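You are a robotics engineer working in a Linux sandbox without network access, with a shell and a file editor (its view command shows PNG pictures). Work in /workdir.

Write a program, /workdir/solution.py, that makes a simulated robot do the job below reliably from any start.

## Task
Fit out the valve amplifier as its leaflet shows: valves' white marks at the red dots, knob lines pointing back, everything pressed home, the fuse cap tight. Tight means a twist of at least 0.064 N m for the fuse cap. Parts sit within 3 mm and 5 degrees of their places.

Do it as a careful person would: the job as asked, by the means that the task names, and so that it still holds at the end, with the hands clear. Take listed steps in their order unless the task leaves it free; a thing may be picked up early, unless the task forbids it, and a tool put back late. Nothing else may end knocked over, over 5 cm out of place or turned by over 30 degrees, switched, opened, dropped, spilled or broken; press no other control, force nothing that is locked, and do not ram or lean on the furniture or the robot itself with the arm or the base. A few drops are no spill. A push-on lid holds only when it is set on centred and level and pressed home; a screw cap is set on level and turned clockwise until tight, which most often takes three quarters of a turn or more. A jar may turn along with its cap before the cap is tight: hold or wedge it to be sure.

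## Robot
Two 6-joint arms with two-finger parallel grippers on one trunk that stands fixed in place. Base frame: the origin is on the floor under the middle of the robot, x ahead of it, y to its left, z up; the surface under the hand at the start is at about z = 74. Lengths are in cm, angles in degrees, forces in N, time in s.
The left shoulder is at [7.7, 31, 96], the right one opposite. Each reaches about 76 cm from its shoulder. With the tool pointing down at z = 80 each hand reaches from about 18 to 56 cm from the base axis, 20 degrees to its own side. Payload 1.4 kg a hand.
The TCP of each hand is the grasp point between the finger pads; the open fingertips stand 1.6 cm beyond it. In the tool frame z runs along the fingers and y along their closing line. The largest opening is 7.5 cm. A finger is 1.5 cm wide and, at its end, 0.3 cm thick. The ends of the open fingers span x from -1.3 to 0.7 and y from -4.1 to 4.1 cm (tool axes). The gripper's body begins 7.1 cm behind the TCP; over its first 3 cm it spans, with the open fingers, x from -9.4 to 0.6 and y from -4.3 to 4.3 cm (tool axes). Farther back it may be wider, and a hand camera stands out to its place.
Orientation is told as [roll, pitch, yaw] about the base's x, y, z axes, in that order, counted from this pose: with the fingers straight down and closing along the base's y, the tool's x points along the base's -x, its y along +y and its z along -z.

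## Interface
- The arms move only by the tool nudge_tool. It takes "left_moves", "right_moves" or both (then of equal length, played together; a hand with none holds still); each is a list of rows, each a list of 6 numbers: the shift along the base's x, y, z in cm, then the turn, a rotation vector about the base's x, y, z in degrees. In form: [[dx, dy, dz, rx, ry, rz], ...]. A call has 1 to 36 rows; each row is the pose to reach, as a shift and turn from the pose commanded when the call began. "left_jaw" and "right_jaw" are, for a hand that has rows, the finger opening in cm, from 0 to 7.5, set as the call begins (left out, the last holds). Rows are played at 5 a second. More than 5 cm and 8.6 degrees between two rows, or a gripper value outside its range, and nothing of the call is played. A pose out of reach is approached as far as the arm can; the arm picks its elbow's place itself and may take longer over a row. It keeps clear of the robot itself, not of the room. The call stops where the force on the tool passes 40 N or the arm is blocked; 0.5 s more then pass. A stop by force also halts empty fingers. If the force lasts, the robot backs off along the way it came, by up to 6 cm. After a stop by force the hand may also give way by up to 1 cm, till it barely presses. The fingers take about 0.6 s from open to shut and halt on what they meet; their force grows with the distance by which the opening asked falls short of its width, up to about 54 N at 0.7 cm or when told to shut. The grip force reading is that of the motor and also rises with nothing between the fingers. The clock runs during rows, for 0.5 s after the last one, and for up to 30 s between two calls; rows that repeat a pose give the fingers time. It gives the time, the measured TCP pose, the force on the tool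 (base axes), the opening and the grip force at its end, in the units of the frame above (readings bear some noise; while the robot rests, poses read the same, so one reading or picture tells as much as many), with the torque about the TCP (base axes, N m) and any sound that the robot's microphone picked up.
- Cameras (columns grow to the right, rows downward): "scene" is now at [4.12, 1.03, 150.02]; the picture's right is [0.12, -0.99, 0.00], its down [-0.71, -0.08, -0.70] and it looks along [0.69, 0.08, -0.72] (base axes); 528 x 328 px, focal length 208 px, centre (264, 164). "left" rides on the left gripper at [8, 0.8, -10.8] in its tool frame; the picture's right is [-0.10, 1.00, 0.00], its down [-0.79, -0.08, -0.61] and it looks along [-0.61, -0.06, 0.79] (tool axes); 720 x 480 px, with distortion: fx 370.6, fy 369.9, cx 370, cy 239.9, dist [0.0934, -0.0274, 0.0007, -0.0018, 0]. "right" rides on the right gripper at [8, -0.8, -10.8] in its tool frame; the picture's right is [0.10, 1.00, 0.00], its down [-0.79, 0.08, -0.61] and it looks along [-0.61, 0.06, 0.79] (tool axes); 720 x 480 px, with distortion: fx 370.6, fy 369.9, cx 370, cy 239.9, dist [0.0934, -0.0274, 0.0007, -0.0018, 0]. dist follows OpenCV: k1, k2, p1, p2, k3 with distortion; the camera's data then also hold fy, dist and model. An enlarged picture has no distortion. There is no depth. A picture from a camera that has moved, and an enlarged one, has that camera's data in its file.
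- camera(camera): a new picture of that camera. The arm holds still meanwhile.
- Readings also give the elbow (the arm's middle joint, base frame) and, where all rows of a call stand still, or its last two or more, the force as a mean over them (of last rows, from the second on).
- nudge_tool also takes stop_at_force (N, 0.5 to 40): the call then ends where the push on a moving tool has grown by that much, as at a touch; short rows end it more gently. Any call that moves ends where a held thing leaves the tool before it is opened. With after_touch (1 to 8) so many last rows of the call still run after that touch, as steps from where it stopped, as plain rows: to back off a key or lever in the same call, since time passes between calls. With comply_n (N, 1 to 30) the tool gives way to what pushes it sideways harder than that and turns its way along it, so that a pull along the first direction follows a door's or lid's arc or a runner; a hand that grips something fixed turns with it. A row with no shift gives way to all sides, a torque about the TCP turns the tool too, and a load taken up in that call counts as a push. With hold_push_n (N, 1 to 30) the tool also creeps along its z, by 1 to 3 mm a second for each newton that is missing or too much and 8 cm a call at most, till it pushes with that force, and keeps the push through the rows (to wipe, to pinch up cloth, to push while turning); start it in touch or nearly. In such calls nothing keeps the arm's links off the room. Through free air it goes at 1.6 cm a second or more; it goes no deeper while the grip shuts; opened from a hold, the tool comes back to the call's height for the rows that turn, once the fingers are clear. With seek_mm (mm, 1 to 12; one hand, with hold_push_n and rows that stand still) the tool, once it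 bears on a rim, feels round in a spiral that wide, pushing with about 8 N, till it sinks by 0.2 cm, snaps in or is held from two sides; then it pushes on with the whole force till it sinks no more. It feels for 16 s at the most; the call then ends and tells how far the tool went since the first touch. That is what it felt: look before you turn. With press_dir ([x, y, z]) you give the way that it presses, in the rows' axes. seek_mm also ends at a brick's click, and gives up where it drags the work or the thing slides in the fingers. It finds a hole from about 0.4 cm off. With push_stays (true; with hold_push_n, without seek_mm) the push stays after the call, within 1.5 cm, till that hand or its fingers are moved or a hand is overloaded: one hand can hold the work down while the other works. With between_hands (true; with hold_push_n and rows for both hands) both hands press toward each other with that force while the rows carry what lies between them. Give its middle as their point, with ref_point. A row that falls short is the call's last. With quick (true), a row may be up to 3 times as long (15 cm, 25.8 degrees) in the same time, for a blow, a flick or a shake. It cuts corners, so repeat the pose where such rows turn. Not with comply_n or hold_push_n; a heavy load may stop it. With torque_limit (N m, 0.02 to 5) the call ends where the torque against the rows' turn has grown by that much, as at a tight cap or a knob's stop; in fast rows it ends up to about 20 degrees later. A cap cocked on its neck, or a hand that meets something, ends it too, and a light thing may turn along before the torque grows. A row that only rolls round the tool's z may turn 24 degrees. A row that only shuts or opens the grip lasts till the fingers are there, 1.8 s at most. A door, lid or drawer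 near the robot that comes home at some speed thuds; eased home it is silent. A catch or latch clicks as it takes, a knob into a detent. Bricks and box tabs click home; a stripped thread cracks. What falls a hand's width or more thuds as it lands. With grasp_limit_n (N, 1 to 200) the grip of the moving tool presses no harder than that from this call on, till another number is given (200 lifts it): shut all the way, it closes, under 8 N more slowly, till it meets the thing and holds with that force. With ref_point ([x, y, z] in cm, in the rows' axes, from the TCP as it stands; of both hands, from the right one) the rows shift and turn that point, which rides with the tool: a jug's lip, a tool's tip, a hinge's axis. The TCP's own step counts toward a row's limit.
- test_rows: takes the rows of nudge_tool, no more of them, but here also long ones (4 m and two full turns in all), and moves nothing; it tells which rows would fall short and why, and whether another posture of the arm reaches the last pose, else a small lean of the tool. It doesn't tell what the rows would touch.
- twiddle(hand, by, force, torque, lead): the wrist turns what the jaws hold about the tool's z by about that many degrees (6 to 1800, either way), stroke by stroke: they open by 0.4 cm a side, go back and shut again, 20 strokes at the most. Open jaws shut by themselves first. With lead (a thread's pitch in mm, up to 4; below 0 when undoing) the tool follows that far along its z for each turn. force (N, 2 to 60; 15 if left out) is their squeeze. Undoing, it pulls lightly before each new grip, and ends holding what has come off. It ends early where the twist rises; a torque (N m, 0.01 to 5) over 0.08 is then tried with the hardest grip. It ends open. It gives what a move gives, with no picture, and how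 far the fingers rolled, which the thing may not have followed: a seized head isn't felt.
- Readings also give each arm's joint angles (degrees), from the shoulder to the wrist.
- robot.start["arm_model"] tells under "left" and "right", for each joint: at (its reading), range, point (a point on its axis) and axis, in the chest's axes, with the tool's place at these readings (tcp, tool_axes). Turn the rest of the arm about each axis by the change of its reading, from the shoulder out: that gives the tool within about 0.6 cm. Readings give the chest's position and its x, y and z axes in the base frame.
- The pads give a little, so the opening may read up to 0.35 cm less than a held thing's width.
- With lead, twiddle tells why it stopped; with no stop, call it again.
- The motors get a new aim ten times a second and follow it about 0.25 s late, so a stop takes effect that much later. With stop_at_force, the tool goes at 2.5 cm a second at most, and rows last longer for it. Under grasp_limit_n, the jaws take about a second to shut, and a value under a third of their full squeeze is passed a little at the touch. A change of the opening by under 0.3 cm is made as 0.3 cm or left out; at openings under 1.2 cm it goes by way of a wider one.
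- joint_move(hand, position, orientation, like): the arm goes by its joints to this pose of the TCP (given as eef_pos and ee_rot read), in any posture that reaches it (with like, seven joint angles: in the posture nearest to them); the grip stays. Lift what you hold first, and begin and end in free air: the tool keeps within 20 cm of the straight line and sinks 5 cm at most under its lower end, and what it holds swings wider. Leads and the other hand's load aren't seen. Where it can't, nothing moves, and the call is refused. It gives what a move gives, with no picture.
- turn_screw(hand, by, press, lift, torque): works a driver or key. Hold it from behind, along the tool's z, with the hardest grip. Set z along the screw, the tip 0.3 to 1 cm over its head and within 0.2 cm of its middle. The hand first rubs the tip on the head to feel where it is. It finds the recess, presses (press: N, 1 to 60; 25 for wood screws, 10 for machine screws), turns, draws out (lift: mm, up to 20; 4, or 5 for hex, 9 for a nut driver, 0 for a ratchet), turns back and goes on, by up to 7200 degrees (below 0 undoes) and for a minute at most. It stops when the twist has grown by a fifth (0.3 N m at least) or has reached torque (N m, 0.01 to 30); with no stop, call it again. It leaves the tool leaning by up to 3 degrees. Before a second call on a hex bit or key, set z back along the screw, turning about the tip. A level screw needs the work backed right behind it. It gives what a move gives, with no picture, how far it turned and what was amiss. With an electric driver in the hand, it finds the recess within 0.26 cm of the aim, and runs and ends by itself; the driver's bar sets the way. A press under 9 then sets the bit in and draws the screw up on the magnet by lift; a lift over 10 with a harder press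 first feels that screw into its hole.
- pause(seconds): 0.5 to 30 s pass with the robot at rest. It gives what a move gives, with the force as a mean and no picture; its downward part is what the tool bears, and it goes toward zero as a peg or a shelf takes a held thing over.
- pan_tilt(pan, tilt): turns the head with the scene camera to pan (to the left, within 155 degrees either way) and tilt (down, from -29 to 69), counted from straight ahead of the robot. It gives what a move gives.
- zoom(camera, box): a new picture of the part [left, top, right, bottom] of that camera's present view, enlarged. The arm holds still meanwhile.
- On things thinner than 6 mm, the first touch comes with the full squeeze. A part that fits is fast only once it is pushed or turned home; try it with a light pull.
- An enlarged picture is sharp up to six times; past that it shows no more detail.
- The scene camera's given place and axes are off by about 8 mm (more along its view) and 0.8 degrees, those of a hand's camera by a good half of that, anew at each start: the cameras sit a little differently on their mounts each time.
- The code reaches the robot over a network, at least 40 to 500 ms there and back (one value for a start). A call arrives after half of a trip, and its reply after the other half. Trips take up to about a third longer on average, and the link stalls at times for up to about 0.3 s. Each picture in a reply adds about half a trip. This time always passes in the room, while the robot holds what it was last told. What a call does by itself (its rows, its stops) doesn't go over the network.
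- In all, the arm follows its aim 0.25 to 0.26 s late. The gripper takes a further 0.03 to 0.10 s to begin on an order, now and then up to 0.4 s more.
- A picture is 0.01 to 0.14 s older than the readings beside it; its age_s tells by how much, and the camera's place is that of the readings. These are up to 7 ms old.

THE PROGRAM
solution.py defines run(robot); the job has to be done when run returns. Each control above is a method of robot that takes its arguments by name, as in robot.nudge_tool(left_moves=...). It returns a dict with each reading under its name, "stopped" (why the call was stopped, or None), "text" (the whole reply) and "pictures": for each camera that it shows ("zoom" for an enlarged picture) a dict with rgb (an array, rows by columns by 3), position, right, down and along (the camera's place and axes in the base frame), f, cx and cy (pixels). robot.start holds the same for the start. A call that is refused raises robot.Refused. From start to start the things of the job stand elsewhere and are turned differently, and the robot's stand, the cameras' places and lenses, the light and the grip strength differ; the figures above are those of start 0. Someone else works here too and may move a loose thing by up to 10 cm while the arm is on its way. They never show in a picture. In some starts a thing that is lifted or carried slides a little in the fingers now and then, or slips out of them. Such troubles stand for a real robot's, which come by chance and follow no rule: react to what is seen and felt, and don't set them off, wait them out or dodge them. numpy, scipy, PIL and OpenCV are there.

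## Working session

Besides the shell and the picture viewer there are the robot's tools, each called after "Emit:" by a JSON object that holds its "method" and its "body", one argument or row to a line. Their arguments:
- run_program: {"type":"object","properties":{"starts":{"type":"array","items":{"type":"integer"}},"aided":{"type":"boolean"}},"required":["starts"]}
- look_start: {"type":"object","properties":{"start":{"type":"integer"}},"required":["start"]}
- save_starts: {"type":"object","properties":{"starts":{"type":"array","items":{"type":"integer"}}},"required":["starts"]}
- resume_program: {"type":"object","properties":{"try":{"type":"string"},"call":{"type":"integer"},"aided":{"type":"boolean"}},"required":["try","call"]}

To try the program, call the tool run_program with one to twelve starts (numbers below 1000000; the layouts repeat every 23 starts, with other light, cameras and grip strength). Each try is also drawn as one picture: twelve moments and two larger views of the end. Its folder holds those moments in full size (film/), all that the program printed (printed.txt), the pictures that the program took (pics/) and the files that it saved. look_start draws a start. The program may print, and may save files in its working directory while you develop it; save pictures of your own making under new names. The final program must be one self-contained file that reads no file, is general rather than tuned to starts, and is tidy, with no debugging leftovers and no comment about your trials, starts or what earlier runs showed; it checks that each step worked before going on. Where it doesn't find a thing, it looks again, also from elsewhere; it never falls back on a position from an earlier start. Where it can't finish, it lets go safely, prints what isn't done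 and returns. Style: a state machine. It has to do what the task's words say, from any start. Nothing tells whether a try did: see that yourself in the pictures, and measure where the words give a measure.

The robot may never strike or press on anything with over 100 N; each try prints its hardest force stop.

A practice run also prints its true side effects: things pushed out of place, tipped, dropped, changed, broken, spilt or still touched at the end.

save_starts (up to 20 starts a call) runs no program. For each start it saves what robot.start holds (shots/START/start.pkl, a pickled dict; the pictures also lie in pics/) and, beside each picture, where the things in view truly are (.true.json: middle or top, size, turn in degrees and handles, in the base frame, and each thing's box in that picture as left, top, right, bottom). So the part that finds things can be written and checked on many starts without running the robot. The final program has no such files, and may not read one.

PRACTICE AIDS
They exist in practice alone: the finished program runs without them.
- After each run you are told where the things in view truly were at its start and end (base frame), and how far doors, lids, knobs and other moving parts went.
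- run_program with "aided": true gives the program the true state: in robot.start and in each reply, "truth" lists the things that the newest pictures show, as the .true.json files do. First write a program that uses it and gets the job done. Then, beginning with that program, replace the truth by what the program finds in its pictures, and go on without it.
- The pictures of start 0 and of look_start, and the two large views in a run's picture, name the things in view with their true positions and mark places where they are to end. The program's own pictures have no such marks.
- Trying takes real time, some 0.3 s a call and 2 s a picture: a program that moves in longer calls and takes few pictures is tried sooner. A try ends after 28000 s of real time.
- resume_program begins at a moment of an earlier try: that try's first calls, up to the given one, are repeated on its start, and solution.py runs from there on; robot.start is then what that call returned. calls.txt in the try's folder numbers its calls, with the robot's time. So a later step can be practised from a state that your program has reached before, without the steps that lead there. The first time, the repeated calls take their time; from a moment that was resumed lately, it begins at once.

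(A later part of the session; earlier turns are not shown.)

```bash
cd /workdir && cat src/job.py
```

```text
# ----------------------------------------------------------------- the job

FLEX = 0.03    # cm that the readings sink for each newton of push, beyond what the hand truly does
HOVER = 0.5    # cm between a held part and the opening that it is aimed at
OUTWARD = (-0.04, -0.15, 0.05, -0.25, -0.08, 0.12)    # cm by which the tries at an opening are aimed away from the arm
THREAD, PITCH = 0.3, 0.15    # cm that the fuse cap sinks on its thread: in all, and in one turn
TIGHT = 0.13   # N m by which a tight cap's twist stands over that of a running one
PUSHES = ((25, 0), (23, 2), (32, 0), (25, 3.5), (37, 0), (37, 0))    # N of each press, and degrees by which it rocks
FOLDED = (0.0, 102.0, 78.0, 90.0, 0.0)    # joint angles of a parked arm, from the shoulder on
PATIENCE = 7   # setbacks with one part after which the job is given up
REACH = Box((20, -55, TABLE), (90, 55, TABLE))    # the stretch of table ahead of the head that the arms can work on


class Job:
    """The state machine: each state is a method that returns the next one."""

    def __init__(self, robot):
        self.link = Link(robot)
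        self.head, self.arms = Head(self.link), [Arm(self.link, side) for side in ("left", "right")]
        self.room = Room()
        self.oriented = set()
        self.coverage = self.part = self.arm = self.plan = self.origin = self.sweep = None
        self.gate = self.misses = self.setbacks = 0
        self.turned, self.twists = 0.0, []

    def run(self):
        state = self.prepare
        for _ in range(3000):
            try:
                state = state()
            except (Trouble, ValueError, self.link.robot.Refused) as trouble:
                print(f"{self.part.name if self.part else 'at the outset'}: {trouble}")
                self.setbacks += 1
                state = self.recover if self.setbacks <= PATIENCE + 3 else None
            if state is None:
                break
        left = [part.name for part in self.room.parts if part.holder is not self.room.amplifier]
        print("Not fitted: " + ", ".join(left) if left else "All parts are fitted.")

    # ---- moves and looks that the states share

    def travel(self, arm, goal, jaw=None):
        skin = Gripper(max(arm.opening, jaw or 0)).skin()
        carried = self.part if arm.held is not None else None
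        if carried is not None:
            skin = np.r_[skin, apply(arm.held, carried.skin())]
        route = plan_route(arm, goal, skin, self.room.solids(without=carried))
        if route is None:
            raise Trouble("there is no free way")
        arm.glide(route, rest=1, jaw=jaw)

    def park(self, arm, work):
        """Fold the arm and swing it aside, away from the place of work."""
        heading = bearing(work[:3, 3] - arm.kinematics.foot) + (65 if arm.side == "left" else -65)
        goal = arm.belief.tool(np.r_[arm.kinematics.side * np.clip(heading, -120, 120), FOLDED])
        if np.linalg.norm(difference(goal, arm.tool)[:3]) > 6:
            self.travel(arm, goal)

    def overlook(self, work, zone):
        """The head's view of a zone round a place of work, with the arms out of the way."""
        for arm in self.arms:
            self.park(arm, work)
        self.head.face(work[:3, 3])
        return Outlook(self.head, self.head.close_up(apply(work, zone.corners()), 0.0), self.room)

    def take_up(self, arm):
        """Make this the working arm; on first use it looks at the amplifier to learn where its hand truly is."""
        self.arm, amplifier = arm, self.room.amplifier
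        for each in self.arms:
            each.anchor()
        self.park(self.arms[arm is self.arms[0]], amplifier.place)
        seen = 2 * (arm in self.oriented)
        for distance, lean, turn in ((34, 10, 0), (22, 25, 0), (28, 15, 30), (28, 15, -30)):
            if seen < 2:
                _, goal = plan_view(self.room, [arm], apply(amplifier.place, (-3, 0, PLATE)), distance, turn, lean)
                if goal is not None:
                    self.travel(arm, goal, jaw=7.5)
                    seen += sight(arm, arm.picture(), amplifier, self.room).support > GOOD
        if not seen:
            raise Trouble("the hand camera does not find the amplifier")
        self.oriented.add(arm)

    def go_and_view(self, arms, point, distance, turn, lean, worth=None):
        """Bring one of the arms' cameras to where it sees a point; tell whether one can."""
        arm, goal = plan_view(self.room, arms, point, distance, turn, lean, worth)
        if arm is not None:
            self.take_up(arm)
            self.travel(arm, goal, jaw=7.5)
        return arm is not None

    def confirm(self, view, thing):
        """Measure a standing thing if it should be in the picture; tell whether the picture agrees with its place."""
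        return not in_sight(self.arm, thing, self.room) or sight(self.arm, view, thing, self.room).support > GOOD

    def glance(self):
        """A picture of the working hand; the amplifier in it, if any, tells where the hand is."""
        view = self.arm.picture()
        self.confirm(view, self.room.amplifier)
        return view

    def grasp_pose(self, back=0.0):
        plan = self.plan
        return self.part.place @ self.part.hold(plan.pick_heading, plan.lean, back + SHALLOW * (plan.spot is not None))

    def seat_pose(self, height, turn=0.0):
        """The tool's pose that holds the part this high over its seat."""
        return self.room.seat(self.part) @ pose((0, 0, height), rot_z(turn)) @ inverse(self.arm.held)

    def resting_place(self):
        """Where the held part may be stood: on its plan's spot, or else where the hand took it from."""
        joints, held = self.origin
        return self.arm.belief.tool(joints) @ held if self.plan.spot is None else self.plan.spot

    def offset(self):
        """Shift and turn of the held part from its seat."""
        return own_step(self.arm.tool @ self.arm.held, self.room.seat(self.part))

    def over_seat(self):
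        return np.linalg.norm(self.offset()[:2]) < 2

    def heading(self):
        """The hand's heading, counted from that of the part's seat."""
        return bearing((inverse(self.room.seat(self.part)) @ self.arm.tool)[:3, 1]) - 90

    def tip(self):
        """The lowest point of the held part, in the tool's frame."""
        return apply(self.arm.held, (0, 0, -self.part.hangs))

    def holding(self):
        """Whether the fingers are on the part, which may have slid to where it is thinner."""
        width = self.part.width
        return min(width - 0.45, 0.6 * width) < self.arm.opening < 2 * self.part.body.radius + 0.25

    def look_at_part(self):
        part, view = self.part, self.glance()
        within = inverse(part.guide.place) @ part.place
        if not self.confirm(view, part.guide):
            raise Trouble("it is not where it was")
        part.place = part.guide.place @ within

    def look_at_held(self, view):
        """Find how the part sits in the hand. If it seems to have slid, a closer look has to bear that out."""
        arm, part = self.arm, self.part
        if not self.holding():
            raise Trouble("it is not in the hand")
        slid = sight_slid(arm, view, part, self.room)
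        support, held = sight_held(arm, arm.held, part, self.room)
        if slid is not None:
            rival, slid = sight_held(arm, slid, part, self.room)
            if rival > support - 0.1:
                support, held = rival, slid
        arm.held, part.place = held, arm.tool @ held
        return support > GOOD

    def look_at_seat(self, view):
        self.part.place = self.arm.tool @ self.arm.held
        return self.confirm(view, self.room.amplifier)

    def doubt(self, reason):
        """A setback at first; if the same doubt outlasts looking anew, the work goes on."""
        if self.setbacks < 2:
            raise Trouble(reason)

    def height_under_load(self, force):
        """How high the held part is over its seat while the hand presses on it."""
        arm, part = self.arm, self.part
        part.place = arm.tool @ arm.held
        fit = sight_bent(arm, arm.picture(), self.room, force)
        if fit.support < GOOD:
            return self.offset()[2] + FLEX * force
        return (inverse(arm.mount @ fit.T @ part.seat) @ arm.held)[2, 3]

    def draw_out(self):
        """Take the held part up off its seat, pulling harder where it sticks."""
        arm, clear = self.arm, self.part.gates[0] + 3.0
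        for pull in (0.0, 15.0, 28.0):
            if self.offset()[2] < clear - 1.5:
                arm.bear(-pull, self.tip(), self.seat_pose(0.0))
                arm.line(shifted(arm.tool, UP * max(clear - self.offset()[2], 0.0)), step=0.4)

    def let_go(self):
        """Open the fingers and take them up and off the part."""
        arm, part = self.arm, self.part
        part.place = arm.tool @ arm.held
        arm.grip(part.width + 0.8)
        arm.held = self.sweep = None
        arm.line(shifted(arm.tool, UP * (part.body.top - part.grip_height + 3.0)), step=0.8)

    def withdraw(self):
        """Take an empty hand back from the part, along its fingers."""
        arm, part = self.arm, self.part
        arm.held = None
        if part.place is not None and np.linalg.norm((arm.tool - part.place)[:3, 3]) < part.standoff + part.body.top:
            arm.grip(max(arm.opening, part.width + SLACK))
            arm.line(arm.tool @ pose((0, 0, -part.standoff)), step=0.8)

    # ---- states

    def prepare(self):
        for arm in self.arms:
            if not calibrate_mount(arm, arm.lens):
                calibrate_mount(arm, arm.picture())
        return self.find_amplifier

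    def find_amplifier(self):
        amplifier, ahead = self.room.amplifier, self.link.reading["head pan, tilt"][0]
        wide, near = Box(-REACH.half, REACH.half), Box((-20, -25, 0), (20, 25, 0))
        for pan in (0, 25, -25, 60, -60, 0):
            work = pose(rotation=rot_z(ahead + pan)) @ pose(REACH.middle)
            guesses = self.overlook(work, wide).guesses(amplifier, work, wide)
            finding = self.overlook(guesses[0], near).find(amplifier, guesses[0], near) if guesses else None
            if finding is not None:
                self.room.place_amplifier(finding.place)
                self.head.correct(finding.place @ inverse(finding.fit.T))
                return self.survey
        raise Trouble("the amplifier is not to be seen")

    def survey(self):
        """Look the table over with the head; what has left its place is looked for anew."""
        room, amplifier = self.room, self.room.amplifier
        outlook = self.overlook(amplifier.place, ZONE)
        finding = outlook.measure(amplifier, amplifier.place, outlook.close_up(amplifier, [amplifier.place]), 0.3)
        if finding.fit.support < GOOD:
            return self.find_amplifier
        if np.linalg.norm(difference(finding.place, amplifier.place) * (1, 1, 1, 0, 0, 0.25)) > 0.3:
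            room.place_amplifier(finding.place)
        if self.arm is not None and self.arm.held is not None:
            return self.carry
        for thing in room.standing():
            if thing.likeness > 0.4 and outlook.likeness_in_place(thing) < 0.5 * thing.likeness:
                room.forget(thing)
        outlook.look_for(room.missing())
        for thing in room.standing():
            thing.likeness = 0.0 if thing.place is None else outlook.likeness_in_place(thing)
        self.coverage = Coverage(room)
        self.coverage.note(outlook, [limb for arm in self.arms for limb in arm.limbs()])
        return self.search

    def search(self):
        """Look for what is still missing with a hand camera, each time where least has been seen."""
        if not self.room.missing() or self.coverage.looks > 14:
            return self.choose
        if self.go_and_view(self.arms, self.coverage.next_spot(), 30, 0, 0):
            outlook = Outlook(self.arm, self.glance(), self.room)
            outlook.look_for(self.room.missing())
            self.coverage.note(outlook)
        return self.search

    def choose(self):
        """Take the leaflet's next part in hand, and settle the arm and the hold for it."""
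        part = self.part = next(part for part in self.room.parts if part.holder is not self.room.amplifier)
        if part.place is None:
            raise Trouble("it is not to be found")
        if part.badge and not part.turn_seen:
            return self.inspect
        self.plan = Planner(self.room, self.arms, part).best()
        if self.plan is None:
            raise Trouble("no hold reaches both the part and its seat")
        known = self.plan.arm in self.oriented
        self.take_up(self.plan.arm)
        return self.approach if known else self.choose

    def inspect(self):
        """Look at the part from side after side, each time where most is yet unseen, until its stripe shows."""
        part = self.part

        def shown(eye):
            back = pose(-part.place[:3, 3])
            screens = [(part.opaque, np.eye(4), 0.055)] + moved_screens(back, self.room.screens(part))
            return part.badge.shown(apply(back, eye), screens)

        unseen = 1 - 0.3 * shown(self.head.camera[:3, 3])
        for _ in range(8):
            if self.go_and_view(self.arms, apply(part.place, UP), 22, 0, 20, lambda eye: 3 * unseen @ shown(eye)):
                outlook = Outlook(self.arm, self.glance(), self.room)
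                if part.holder is None:
                    outlook.look_for([part])
                else:
                    outlook.fill(part.holder)
                if part.turn_seen:
                    return self.choose
                unseen *= 1 - 0.6 * shown(outlook.eye)
        raise Trouble("its stripe is not to be seen")

    def approach(self):
        arm, part, planned = self.arm, self.part, self.part.place
        self.travel(arm, self.grasp_pose(part.standoff + 3), jaw=part.width + SLACK)
        arm.belief.aim_at(part.guide)
        self.look_at_part()
        return self.choose if part.badge and abs(own_step(part.place, planned)[5]) > 10 else self.reach

    def reach(self):
        arm = self.arm
        for back, step, within in ((0.6 * self.part.standoff, 0.8, 0.2), (0.0, 0.3, 0.1)):
            arm.line(self.grasp_pose(back), step=step)
            arm.settle(self.grasp_pose(back), self.part.pad, within)
            self.look_at_part()
        arm.settle(self.grasp_pose(), self.part.pad, 0.1)
        return self.grasp

    def grasp(self):
        arm, part, plan = self.arm, self.part, self.plan
        arm.grip(0, rows=8, grasp_limit_n=part.squeeze)
        if not -0.45 < arm.opening - part.width < 0.25:
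            raise Trouble("the fingers did not close on it")
        arm.belief.aim_at(None)
        self.link.sounds.clear()
        arm.held = inverse(arm.tool) @ part.place @ pose(rotation=rot_z(plan.pick_heading - plan.seat_heading))
        self.origin = arm.joints, arm.held.copy()
        arm.held[1, 3] -= apply(arm.held, (0, 0, part.grip_height))[1]
        return self.lift

    def lift(self):
        arm, start = self.arm, self.arm.tool
        if self.plan.spot is not None:
            arm.line(start @ pose((0, 0, -7)), step=0.5)
            return self.set_aside
        if self.over_seat():
            self.draw_out()
            return self.survey
        arm.line(shifted(start, UP * (self.part.draw + 1.0)), step=0.3)
        arm.line(shifted(start, UP * 5.0))
        return self.carry

    def set_aside(self):
        """Stand the held part down, feeling round for the hole where it came out of one."""
        arm, part = self.arm, self.part
        self.travel(arm, shifted(self.resting_place() @ inverse(arm.held), UP * (part.draw + 3.0)))
        gap = HOVER if self.look_at_held(self.glance()) else 3.0
        spot = self.resting_place()
        hover = shifted(spot @ inverse(arm.held), part.draw * UP + gap * arm.arc(self.tip()))
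        arm.line(hover, step=0.6)
        arm.settle(hover, self.tip(), 0.1)
        arm.touch_down(self.tip())
        if part.draw:
            arm.feel_for_hole()
        arm.relax()
        self.let_go()
        part.place, part.likeness = pose(np.r_[part.place[:2, 3], spot[2, 3]], rot_z(bearing(part.place[:3, 0]))), 0.0
        return self.survey if self.setbacks < PATIENCE else self.finish

    def carry(self):
        self.gate = self.misses = 0
        self.travel(self.arm, self.seat_pose(self.part.gates[0] + 3.0))
        view = self.arm.picture()
        found = self.look_at_seat(view)
        if not self.look_at_held(view):
            raise Trouble("it is not to be seen between the fingers")
        if not found:
            self.doubt("its seat is not where it was")
        return self.align

    def align(self):
        """Hover where the shoulder alone would lower the part into its next opening."""
        arm, part = self.arm, self.part
        gate, arc = part.gates[self.gate], arm.arc(self.tip())
        if clearance(arm, arm.posture(self.seat_pose(0.0)), Gripper(arm.opening).skin(), self.room.solids(part)) < -0.5:
            raise Trouble("as it sits in the fingers, the hand has no room at its seat")
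        aside = OUTWARD[self.misses] * unit((part.place[:3, 3] - arm.kinematics.foot) * (1, 1, 0))
        arm.line(shifted(self.seat_pose(gate), aside + (HOVER + 0.3) * arc), step=0.6)
        found = []
        while len(found) < 5:
            arm.settle(shifted(self.seat_pose(gate), aside + HOVER * arc), self.tip(), 0.07, 3, arc)
            view = arm.picture()
            found.append(self.look_at_seat(view))
            if (len(found) > 1 or self.look_at_held(view)) and found[-1]:
                miss = apply(arm.tool, self.tip()) - apply(self.seat_pose(gate), self.tip()) - aside
                if np.linalg.norm(miss - miss[2] * arc) < part.leeway:
                    break
        if not any(found):
            self.doubt("its seat is not where it was")
        return self.insert

    def insert(self):
        arm, part = self.arm, self.part
        gate = part.gates[self.gate]
        for depth in part.probes:
            arm.sink(self.tip(), self.offset()[2] - gate + depth)
            if self.offset()[2] < gate - 0.4:
                break
        if part.shove:
            arm.bear(part.shove, self.tip(), self.seat_pose(0.0))
        height = self.height_under_load(part.shove or 2.5 * depth)
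        if part.shove:
            arm.relax()
        if height > gate - 0.2:
            return self.back_off
        if self.gate + 1 == len(part.gates):
            return getattr(self, part.fastening)
        self.gate += 1
        return self.align

    def back_off(self):
        """Lift the part off the rim that it has met, to aim it anew."""
        self.misses += 1
        if self.misses == len(OUTWARD):
            raise Trouble("the part does not go in")
        self.arm.sink(self.tip(), -1.0)
        return self.align

    def slide(self):
        """Run the shield down its socket first, as a push would swing it in the fingers."""
        self.arm.line(self.seat_pose(0.2), step=0.25)
        return self.press if self.height_under_load(3.0) < self.part.gates[-1] - 0.4 else self.back_off

    def press(self):
        """Press ever harder, and rock, until the part snaps home; in the end its height alone has to tell."""
        for force, rock in PUSHES:
            self.arm.bear(force, self.tip(), self.seat_pose(0.0), rock)
            self.arm.relax()
            if self.link.snapped():
                return self.release
            view = self.arm.picture()
            seen = self.look_at_seat(view) & self.look_at_held(view)
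            if seen and self.offset()[2] > self.part.gates[-1] - 0.15:
                return self.back_off
        if seen and self.setbacks >= 3 and self.offset()[2] < 0.2:
            return self.release
        raise Trouble("it does not go home")

    def lower(self):
        """Take the fuse as far down its bore as the fingers can; it slides the rest of the way."""
        self.arm.line(self.seat_pose(0.55), step=0.25)
        if self.height_under_load(2.0) > 1.1:
            raise Trouble("the fuse sticks in its holder")
        self.arm.relax()
        return self.release

    def set_on(self):
        """Bring the cap down on the start of its thread."""
        self.arm.sink(self.tip(), self.offset()[2] + 0.5)
        if self.height_under_load(3.0) > THREAD + 0.2:
            raise Trouble("the cap does not reach its thread")
        self.turned, self.twists = 0.0, []
        self.sweep = plan_sweep(self.room, self.arm, self.part, self.plan)
        return self.screw

    def screw(self):
        """One clockwise stroke. On a tight cap the fingers slip, and the twist stays high."""
        arm, seat = self.arm, self.room.seat(self.part)
        start, stroke = inverse(seat) @ arm.tool, self.heading() - self.sweep[0]
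        path = [seat @ pose(rotation=rot_z(-turn)) @ start for turn in np.linspace(0, stroke, 2 + int(stroke / 4))[1:]]
        arm.follow(path, push=2.5, point=self.tip(), rest=2)
        self.turned += stroke
        self.twists.append(self.link.reading[arm.side + "_torque"][2])
        arm.relax()
        if len(self.twists) > 4 and min(self.twists[-2:]) > np.median(self.twists[:-2]) + TIGHT:
            return self.release
        if self.turned > 1300:
            raise Trouble("the cap does not get tight")
        return self.regrip

    def regrip(self):
        arm, part, seat = self.arm, self.part, self.room.seat(self.part)
        rise = max(THREAD - PITCH * self.turned / 360, 0.0) + 0.1
        arm.grip(part.width + 1.0)
        low, high = self.heading(), self.sweep[1]
        path = [seat @ pose((0, 0, rise)) @ part.hold(heading, self.plan.lean)
                for heading in np.linspace(low, high, 2 + int(abs(high - low) / 6))]
        arm.follow(path[1:])
        sight(arm, arm.picture(), self.room.amplifier, self.room)
        arm.settle(path[-1], part.pad, 0.1, 3)
        arm.relax()
        arm.grip(0, rows=5, grasp_limit_n=part.squeeze)
        if not self.holding():
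            raise Trouble("the fingers did not close on it")
        arm.held = inverse(arm.tool) @ seat @ pose((0, 0, rise - 0.1))
        return self.screw

    def release(self):
        self.let_go()
        return self.check

    def check(self):
        """See, from another side if need be, that the part has stayed on its seat."""
        arm, part, seat = self.arm, self.part, self.room.seat(self.part)
        part.place = seat
        for turn in (None, 0, 40, -40):
            if turn is None or self.go_and_view([arm], apply(seat, UP), 20, turn, 25):
                fit, off = sight_seated(arm, self.glance(), part, self.room)
                if fit.support > GOOD and abs(off[5]) > part.askew and self.setbacks < 2:
                    part.place = seat @ pose(rotation=rot_z(off[5]))
                    return self.retake
                if self.link.snapped() or fit.support > GOOD and abs(off[2]) < 0.25:
                    part.holder, self.setbacks = self.room.amplifier, 0
                    return self.finish if part is self.room.parts[-1] else self.survey
        raise Trouble("it is not on its seat")

    def retake(self):
        """Go back for a knob whose line points astray, to pull it off and set it on anew."""
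        self.plan = self.plan._replace(pick_heading=self.plan.seat_heading)
        self.setbacks += 1
        return self.approach

    def recover(self):
        """Get clear after a setback; then try again, with the part still in hand or by looking for it anew."""
        arm, part, again = self.arm, self.part, self.setbacks < PATIENCE
        for each in self.arms:
            each.anchor()
            each.belief.aim_at(None)
        if self.sweep is not None:
            if again:
                return self.regrip
            self.let_go()
        elif arm is not None and arm.held is not None and self.holding():
            if self.link.snapped():
                return self.release
            if self.over_seat():
                self.draw_out()
            keep = self.setbacks % (3 if part.holder is None else 5) and self.plan.spot is None
            return self.survey if again and keep else self.set_aside
        elif part is not None and part.holder is not self.room.amplifier:
            if arm is not None:
                self.withdraw()
            self.room.forget(part)
        if not again:
            return self.finish
        return self.survey if self.room.amplifier.place is not None else self.find_amplifier

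    def finish(self):
        """Take the hands clear."""
        if self.room.amplifier.place is not None:
            for arm in self.arms:
                self.park(arm, self.room.amplifier.place)
```

```bash
cd /workdir && cat src/find.py src/plan.py
```

```text
# ------------------------------------------------------ finding things from afar

ZONE = Box((-32, -50, 0), (20, 40, 0))    # where things are looked for, round the amplifier


def ramp(values, low, high):
    return np.clip((values - low) / (high - low), 0, 1)


class Finding:
    """Where a fit puts a thing that stands upright at a known height, and how sure that is."""

    def __init__(self, subject, fit, camera, height):
        found, eye = camera @ fit.T @ subject.spin, camera[:3, 3]
        ray = found[:3, 3] - eye
        self.place = pose(eye + ray * (height - eye[2]) / ray[2], rot_z(bearing(found[:3, 0])))
        self.fit, self.turn_seen, self.likeness, self.match = fit, subject.turn_seen, 0.0, 0


class Outlook:
    """A camera's present view, in which things are looked for by their colours and then, enlarged, by their edges."""

    def __init__(self, viewer, view, room):
        self.viewer, self.view, self.room, self.camera = viewer, view, room, viewer.camera
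        self.eye, self.back = self.camera[:3, 3], inverse(self.camera)
        table = self.eye * (1, 1, 0) + UP * TABLE + disc(100, 2.0)
        table = table[self.sees(table) & (table[:, 0] > 0)]
        grey = np.median(view.sample(self.pixels(table)) if len(table) > 20 else view.rgb.reshape(-1, 3), axis=0)
        shade = np.log((cv2.GaussianBlur(view.rgb, (0, 0), 0.8) + 6) / (grey + 6))
        red, blue, light = shade[..., 0] - shade[..., 1], shade[..., 2] - shade[..., 1], shade.max(axis=2)
        warm = ramp(red - blue, 0.25, 0.45) * ramp(-blue - 0.3 * red, -0.05, 0.1)
        yellow = ramp(-blue - 1.5 * red, 0.0, 0.15)
        self.colours = [ramp(red + 0.8 * blue, 0.25, 0.5) * ramp(red, 0.3, 0.5), warm * yellow, warm * (1 - yellow),
                        ramp(blue - red, 0.25, 0.5), ramp(-light, 0.35, 0.65), ramp(light, 0.15, 0.35)]

    def pixels(self, points):
        return self.view.project(apply(self.back, points))

    def shows(self, points):
        return self.view.contains(self.pixels(points)) & (apply(self.back, points)[..., 2] > 5)

    def sees(self, points, without=None):
        """Which points are in the picture with nothing known in front of them."""
        seen = self.shows(points)
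        screens = self.room.screens(without) + moved_screens(self.camera, self.viewer.hand(0.15))
        seen[seen] = ~hidden(points[seen], self.eye, screens)
        return seen

    def likeness(self, thing, points, yaw=0.0):
        """How well the picture has the thing's colours if it stands at each of the points."""
        scores = []
        for swatch in thing.swatches:
            pixels = self.pixels(points[:, None] + swatch.points @ rot_z(yaw).T)
            scores.append(self.view.sample(pixels, self.colours[swatch.colour]) @ swatch.weights)
        return np.mean(scores, axis=0)

    def likeness_in_place(self, thing):
        return self.likeness(thing, thing.place[None, :3, 3], bearing(thing.place[:3, 0]))[0]

    def guesses(self, thing, around, zone):
        """The best few poses in a zone round a pose at which the picture has the thing's colours."""
        points = apply(around, zone.grid(thing.grain, 0.0))
        tell = thing.swatches[0].points[0, 2] * UP
        points, options = points[self.shows(points + tell)], []
        for yaw in bearing(around[:3, 0]) + np.array(thing.yaws if len(points) else []):
            score = self.likeness(thing, points, yaw)
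            options.append(np.c_[points, np.full(len(points), yaw), score][score > 0.3])
        options, found = np.concatenate(options or [np.zeros((0, 5))]), []
        options = options[self.sees(options[:, :3] + tell, without=thing)]
        while len(options) and len(found) < 5:
            best = options[options[:, 4].argmax()]
            found.append(pose(best[:3], rot_z(best[3])))
            options = options[(np.linalg.norm(options[:, :3] - best[:3], axis=1) > 6 * thing.grain)
                              | (np.abs(wrap(2 * (options[:, 3] - best[3]))) > 50)]
        return found

    def close_up(self, thing, places):
        return self.viewer.close_up(np.concatenate([apply(place, thing.body.corners()) for place in places]), 3.0)

    def measure(self, thing, guess, view, doubt):
        subject = Subject(thing, self.back @ guess, self.viewer, self.room)
        fit = subject.fit(view, variances(doubt, doubt, max(0.3 * doubt, self.viewer.doubt), 0.7, 0.7, 6.0))
        finding = Finding(subject, fit, self.camera, guess[2, 3])
        if fit.support > GOOD:
            finding.match = thing.match(view, fit.T @ subject.spin, subject.screens(fit.T))
        if thing.swatches:
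            finding.likeness = self.likeness(thing, finding.place[None, :3, 3], bearing(finding.place[:3, 0]))[0]
        return finding

    def find(self, thing, around, zone):
        """The best finding of a thing that stands on the table, or None."""
        findings = []
        for guess in self.guesses(thing, around, zone):
            finding = self.measure(thing, guess, self.close_up(thing, [guess]), 1.3 * thing.grain)
            if finding.fit.support > 0.6 and finding.likeness > 0.4 and self.room.has_room_for(thing, finding.place):
                findings.append(finding)
                if finding.fit.support > 0.75:
                    break
        return max(findings, key=lambda finding: finding.fit.support + finding.likeness, default=None)

    def fill(self, block):
        """Tell in which holes of the block those of its parts stand that are not yet known, and how they are turned."""
        parts = [part for part in self.room.riders(block) if not part.turn_seen]
        places = {hole: block.place @ pose((*hole, parts[0].stands)) for hole in block.unknown}
        largest = max((part.body for part in parts), key=lambda body: body.top)
        if parts[0].place is None:
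            block.stand_ins = [(largest, place) for place in places.values()]
        view = self.close_up(parts[0], places.values())
        for part, hole in itertools.product(parts, places):
            finding = self.measure(part, places[hole], view, 0.12)
            shape = min(1.0, finding.fit.count / 300) * (finding.fit.support - 0.45)
            block.evidence[part.name, hole] += shape + 0.5 * finding.match
        order = max(itertools.permutations(places, len(parts)),
                    key=lambda order: math.fsum(block.evidence[part.name, hole] for part, hole in zip(parts, order)))
        for part, hole in zip(parts, order):
            part.place = places[hole]
        block.stand_ins = [(largest, places[hole]) for hole in places
                           if hole not in order and max(block.evidence[part.name, hole] for part in parts) > -0.15]
        for part, hole in zip(parts, order):
            finding = self.measure(part, part.place, view, 0.12)
            part.place[:3, :3], part.turn_seen = finding.place[:3, :3], finding.turn_seen
            if part.turn_seen:
                block.unknown.remove(hole)
        if all(part.turn_seen for part in parts):
            block.stand_ins = []

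    def look_for(self, things):
        """Note the places of those things that are in view, and of the parts that stand in them."""
        for thing in things:
            finding = self.find(thing, self.room.amplifier.place, ZONE)
            if finding is not None:
                thing.place, thing.turn_seen = finding.place, finding.turn_seen
                if self.room.riders(thing):
                    self.fill(thing)


class Coverage:
    """How likely each spot of the table is to hold a missing thing."""

    def __init__(self, room):
        cells = ZONE.grid(4.0, 1.0)
        cells = cells[room.amplifier.body.distance(cells) > 1]
        self.cells, self.looks = apply(room.amplifier.place, cells), 0
        self.odds = np.exp(-(np.linalg.norm(cells, axis=1) / 35) ** 2)
        self.odds[ROBOT_PLATE.distance(self.cells * (1, 1, 0) + UP * ROBOT_PLATE.middle[2]) < 0.5] *= 0.05
        for thing in room.missing():
            if thing.former is not None:
                self.odds *= 1 + 9 * (np.linalg.norm((self.cells - thing.former)[:, :2], axis=1) < 12)

    def note(self, outlook, screens=()):
        self.odds[outlook.sees(self.cells) & ~hidden(self.cells, outlook.eye, screens)] *= 0.2
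        self.looks += 1

    def next_spot(self):
        nearness = np.exp(-np.square(self.cells[:, None] - self.cells).sum(axis=2) / 10.0 ** 2)
        best = int((self.odds * (nearness @ self.odds)).argmax())
        self.odds *= 1 - 0.5 * nearness[best]
        self.looks += 0.25
        return self.cells[best]
# ---------------------------------------------------------------- planning

SLACK = 1.4      # cm by which the jaws are opened wider than the part that they go for
SHALLOW = 0.6    # cm by which the fingers reach less far down a part that is only moved aside
APRON = Box((-30, -20, 0), (-13, 21, 0))    # where parts may be put aside, in front of the amplifier

# How a part is held and where it goes: onto its seat or, with a spot, to that pose on the table.
Plan = collections.namedtuple("Plan", "cost arm lean pick_heading seat_heading spot", defaults=[None])


class Room:
    """What stands on the table, as far as it has been found."""

    def __init__(self):
        self.parts = parts_in_order()
        self.amplifier = Amplifier([part for part in self.parts if isinstance(part, Valve)])
        self.blocks = [Block("valve block", 12.5, 12.5, 2.0, list(itertools.product((-3.6, 3.6), repeat=2))),
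                       Block("fuse block", 3.6, 5.0, 1.6, [(0.0, 0.0)])]
        for part in self.parts:
            part.holder = {Valve: self.blocks[0], Fuse: self.blocks[1]}.get(type(part))

    def riders(self, thing):
        """The parts that stand in a block, or that are fitted to the amplifier."""
        return [part for part in self.parts if part.holder is thing]

    def standing(self):
        """The things that stand on the table itself and matter to what is left to do."""
        return self.blocks + self.riders(None)

    def missing(self):
        return [thing for thing in self.standing() if thing.place is None]

    def forget(self, thing):
        """Have a thing looked for anew; for a part that stands in a block, that block."""
        thing = thing.holder or thing
        thing.likeness = 0.0
        thing.former = thing.former if thing.place is None else thing.place[:3, 3]
        for each in [thing] + self.riders(thing):
            each.place, each.turn_seen = None, False
        if thing in self.blocks:
            thing.clear()

    def furniture(self, without=None):
        """The amplifier's and the blocks' solids."""
        found = [(block.body, block.place) for block in self.blocks if block is not without and block.place is not None]
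        if without is not self.amplifier and self.amplifier.place is not None:
            found += [(shape, self.amplifier.place @ at) for shape, at in FITTINGS + CHASSIS]
        return found

    def loose(self, without=None):
        parts = [(part.body, part.place) for part in self.parts if part is not without and part.place is not None]
        return parts + [solid for block in self.blocks for solid in block.stand_ins]

    def solids(self, without=None):
        walls = [(wall, self.amplifier.place) for wall in WALLS if self.amplifier.place is not None]
        return self.furniture(without) + self.loose(without) + walls

    def has_room_for(self, thing, place):
        """Whether a thing could stand there, clear of the amplifier and the blocks."""
        return all(shape.distance(apply(inverse(at), place[:3, 3] + UP)) > thing.body.high[0] - 0.6
                   for shape, at in self.furniture(without=thing))

    def screens(self, thing, place=None):
        """What may hide a thing, each with the margin by which it does. No other part shares its place."""
        loose = [(shape, at, 0.08) for shape, at in self.loose(thing)
                 if place is None or np.linalg.norm((at - place)[:3, 3]) > 1.0]
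        return [(*solid, -0.06) for solid in self.furniture(thing)] + loose + [(ROBOT_PLATE, np.eye(4), 0.3)]

    def seat(self, part):
        return self.amplifier.place @ part.seat

    def place_amplifier(self, place):
        self.amplifier.place = place
        for part in self.riders(self.amplifier):
            part.place = self.seat(part)


def own_clearance(arm, q, skin):
    """Gap between the hand and the robot's own body, by which the robot judges its commands."""
    points = apply(arm.kinematics.frames(q)[2], skin)
    return min(ROBOT_PLATE.distance(points).min(), SHOULDER.distance(points - arm.kinematics.foot).min()) - 0.2


def clearance(arm, q, skin, solids):
    """Least gap round the hand in a posture; the fingertips may come closer than the rest."""
    points = apply(arm.belief.tool(q), skin)
    allowance = np.interp(skin[:, 2], (0.0, 1.6), (0.0, 0.6))
    gap = min((points[:, 2] - TABLE + 1.5 * allowance).min(), own_clearance(arm, q, skin))
    for shape, place in solids:
        local = apply(inverse(place), points)
        if (np.maximum(local.min(axis=0) - shape.high, shape.low - local.max(axis=0)) < gap).all():
            gap = min(gap, (shape.distance(local) + allowance).min())
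    return gap


def strain(arm, q):
    """How awkward a posture is for the arm: 0 when easy, infinite when it cannot be taken."""
    if q is None:
        return math.inf
    limits = arm.kinematics.limits
    spare = min((q - limits[:, 0]).min(), (limits[:, 1] - q).min(), q[2] - arm.kinematics.crank - 22)
    return math.inf if spare < 4 else 12 / spare + (abs(q[4] - 90) / 50) ** 2


def awkwardness(arm, tool, skin, solids, close, clear):
    """Cost of working at a pose, which is left by the shifts close, past things, and clear, in the open."""
    cost, gap = 0.0, math.inf
    for k, shift in enumerate([0, *close, *clear]):
        q = arm.belief.joints_for(shifted(tool, shift))
        cost = max(cost, strain(arm, q))
        if cost < math.inf and k <= len(close):
            gap = min(gap, clearance(arm, q, skin, solids))
        if cost == math.inf or gap < 0.1:
            return math.inf
    return cost + 3 * max(0.0, 1.3 - gap) ** 2 / gap ** 0.5


def cheapest(plans):
    possible = [plan for plan in plans if plan is not None and plan.cost < math.inf]
    return min(possible, key=lambda plan: plan.cost, default=None)


class Planner:
    """Finds the arm and the hold that take a part from where it stands to its seat."""

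    def __init__(self, room, arms, part):
        self.room, self.arms, self.part = room, arms, part
        self.solids, self.wide = room.solids(without=part), Gripper(part.width + SLACK).skin()
        self.snug = Gripper(part.width + 0.7).skin()
        self.seatings = [Plan(self.seating(arm, lean, turn), arm, lean, turn, turn)
                         for arm, lean, turn in itertools.product(arms, part.leans, part.turns)]
        self.seatings.sort(key=lambda plan: plan.cost)

    def best(self):
        direct = self.direct()
        if self.part.holder is not None or direct is not None and direct.cost < 5:
            return direct
        return cheapest([direct, self.by_way_of_spot()])

    def seating(self, arm, lean, turn):
        """Cost of a hold at the seat. To press, the command has to lead far beyond where the hand stays."""
        part = self.part
        tool = self.room.seat(part) @ part.hold(turn, lean)
        cost = awkwardness(arm, tool, self.snug, self.solids, [2.5 * UP], [(part.gates[0] + 4) * UP])
        if cost < math.inf and part.fastening in ("press", "slide"):
            q = arm.belief.joints_for(tool)
            for force in (15.0, 28.0):
                led = q + arm.wind_up(q, force, inverse(part.hold(turn, lean))[:3, 3])
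                cost += 4 * max(0.0, 0.6 - own_clearance(arm, led, self.snug)) + 10 * (not arm.allows(led))
        return cost + (turn / 70) ** 2 + ((lean - 25) / 20) ** 2

    def picking(self, arm, tool):
        back = -tool[:3, 2]
        return awkwardness(arm, tool, self.wide, self.solids, (3 * UP, 3 * back, 7 * back), (8 * UP, 11 * back))

    def direct(self):
        """A round part may be taken from any side; one with a stripe only from the side that its seat asks for."""
        part, best, tried = self.part, None, set()
        for plan in self.seatings:
            if plan.cost >= (best.cost if best else math.inf):
                break
            if part.badge or (plan.arm, plan.lean) not in tried:
                tried.add((plan.arm, plan.lean))
                for heading in [plan.seat_heading] if part.badge else range(-180, 180, 15):
                    cost = plan.cost + self.picking(plan.arm, part.place @ part.hold(heading, plan.lean))
                    best = cheapest([best, plan._replace(cost=cost, pick_heading=heading)])
        return best

    def by_way_of_spot(self):
        """Take the part by its top however that can be done, and stand it where it can be taken for its seat."""
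        part, seating = self.part, cheapest(self.seatings)

        def by_top(arm, lean, heading, place):
            tool = place @ part.hold(heading, lean, SHALLOW)
            cost = awkwardness(arm, tool, self.wide, self.solids, [-k * tool[:3, 2] for k in (2, 4, 7)], ())
            return Plan(cost + (lean / 50) ** 2, arm, lean, heading, heading, place)

        first = cheapest(by_top(arm, lean, heading, part.place) for arm in self.arms
                         for lean in range(-50, 71, 5) for heading in range(-180, 180, 10))
        if first is None or seating is None:
            return None
        first = cheapest(by_top(first.arm, first.lean + lean, first.pick_heading + turn, part.place)
                         for lean in (-2.5, 0, 2.5) for turn in (-6, -3, 0, 3, 6))
        points = [point for point in apply(self.room.amplifier.place, APRON.grid(4.0, 0.0))
                  if all(shape.distance(apply(inverse(at), point + UP)) > 6 for shape, at in self.solids)]
        plans = []
        for point, yaw in itertools.product(points, range(0, 360, 20)):
            plan = by_top(first.arm, first.lean, first.pick_heading, pose(point, rot_z(yaw)))
            if plan.cost < 3:
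                again = self.picking(seating.arm, plan.spot @ part.hold(seating.seat_heading, seating.lean))
                plans.append(plan._replace(cost=first.cost + plan.cost + again + seating.cost))
        return cheapest(plans)


def plan_sweep(room, arm, part, plan):
    """The range of headings through which the hand can turn the part on its seat."""
    solids, skin = room.solids(without=part), Gripper(part.width + 1.0).skin()

    def limit(step):
        heading = plan.seat_heading
        while abs(heading - plan.seat_heading) < 60:
            q = arm.belief.joints_for(room.seat(part) @ part.hold(heading + step, plan.lean))
            if strain(arm, q) > 3 or clearance(arm, q, skin, solids) < 0.9:
                break
            heading += step
        return heading

    return limit(-5), limit(5)


def plan_view(room, arms, point, distance, turn, lean_wanted, worth=None):
    """An arm and a pose from which its camera sees the point in the free half of its picture.

    If some places of the eye are worth more than others, worth tells by how much."""
    solids, skin, options = room.solids(), Gripper(7.5).skin(), []
    facing = bearing(room.amplifier.place[:3, 0]) + turn
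    leans = range(lean_wanted - 40, lean_wanted + 31, 10)
    for arm, heading, lean, farther in itertools.product(arms, range(-180, 180, 15), leans, (0, 5, 10)):
        R = hand_rotation(facing + heading, lean)
        eye = point - (distance + farther) * R @ arm.mount[:3, :3] @ unit(vec(0, -0.3, 1))
        tool = pose(eye - R @ arm.mount[:3, 3], R)
        q = arm.belief.joints_for(tool)
        cost = strain(arm, q) + (heading / 45) ** 2 + ((lean - lean_wanted) / 18) ** 2 + farther / 3
        if cost < math.inf:
            options.append((cost - (worth(eye) if worth else 0), len(options), arm, q, tool, eye))
    for _, _, arm, q, tool, eye in sorted(options):
        screened = hidden(point[None], eye, [(ROBOT_PLATE, np.eye(4), 1.0)])[0]
        if not screened and clearance(arm, q, skin, solids) > 2.5:
            return arm, tool
    return None, None


def plan_route(arm, goal, skin, solids):
    """Postures that lead the hand to the goal with room to spare: straight there, or up and over."""
    first, last = arm.joints, arm.belief.joints_for(goal)
    if last is None:
        return None
    ends = [(arm.belief.tool(q)[:3, 3], clearance(arm, q, skin, solids)) for q in (first, last)]
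    least = min(0.3, ends[0][1] - 0.2, ends[1][1] - 0.2)

    def shortfall(start, end):
        worst = 0.0
        for share in np.linspace(0, 1, 3 + int(np.abs(end - start).max() / 2.5))[1:]:
            q = start + share * (end - start)
            here, gap = arm.belief.tool(q)[:3, 3], clearance(arm, q, skin, solids)
            if gap < least:
                return math.inf
            wanted = min(3.0, *(min(room - 0.15, 1.0) + 0.15 * np.linalg.norm(here - at) for at, room in ends))
            worst = max(worst, wanted - gap)
        return worst

    def exits(q):
        """Ways from a posture up into the open, each with its length."""
        T, found = arm.belief.tool(q), [(0.0, [q])]
        inward = unit((arm.kinematics.foot - T[:3, 3]) * (1, 1, 0))
        for top, back in itertools.product((89, 95, 101, 107), (0, 6, 13, -7)):
            rise = top - T[2, 3]
            way = [arm.belief.joints_for(shifted(T, UP * rise * share + inward * back * share ** 2))
                   for share in (0.33, 0.67, 1.0)]
            if rise > 0 and all(step is not None and arm.allows(step) for step in way):
                found.append((rise + abs(back), [q] + way))
        return found

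    known, best = {}, (math.inf, None)

    def leg(way):
        if id(way) not in known:
            known[id(way)] = max((shortfall(a, b) for a, b in zip(way, way[1:])), default=0.0)
        return known[id(way)]

    options = [(a + b, out, back) for (a, out), (b, back) in itertools.product(exits(first), exits(last))]
    for _, out, back in sorted(options, key=lambda option: option[0]):
        worst = max(leg(out), leg(back))
        if worst < best[0]:
            worst = max(worst, shortfall(out[-1], back[-1]))
        if worst < best[0]:
            best = worst, out[1:] + back[::-1]
        if worst <= 0:
            break
    return best[1]
```

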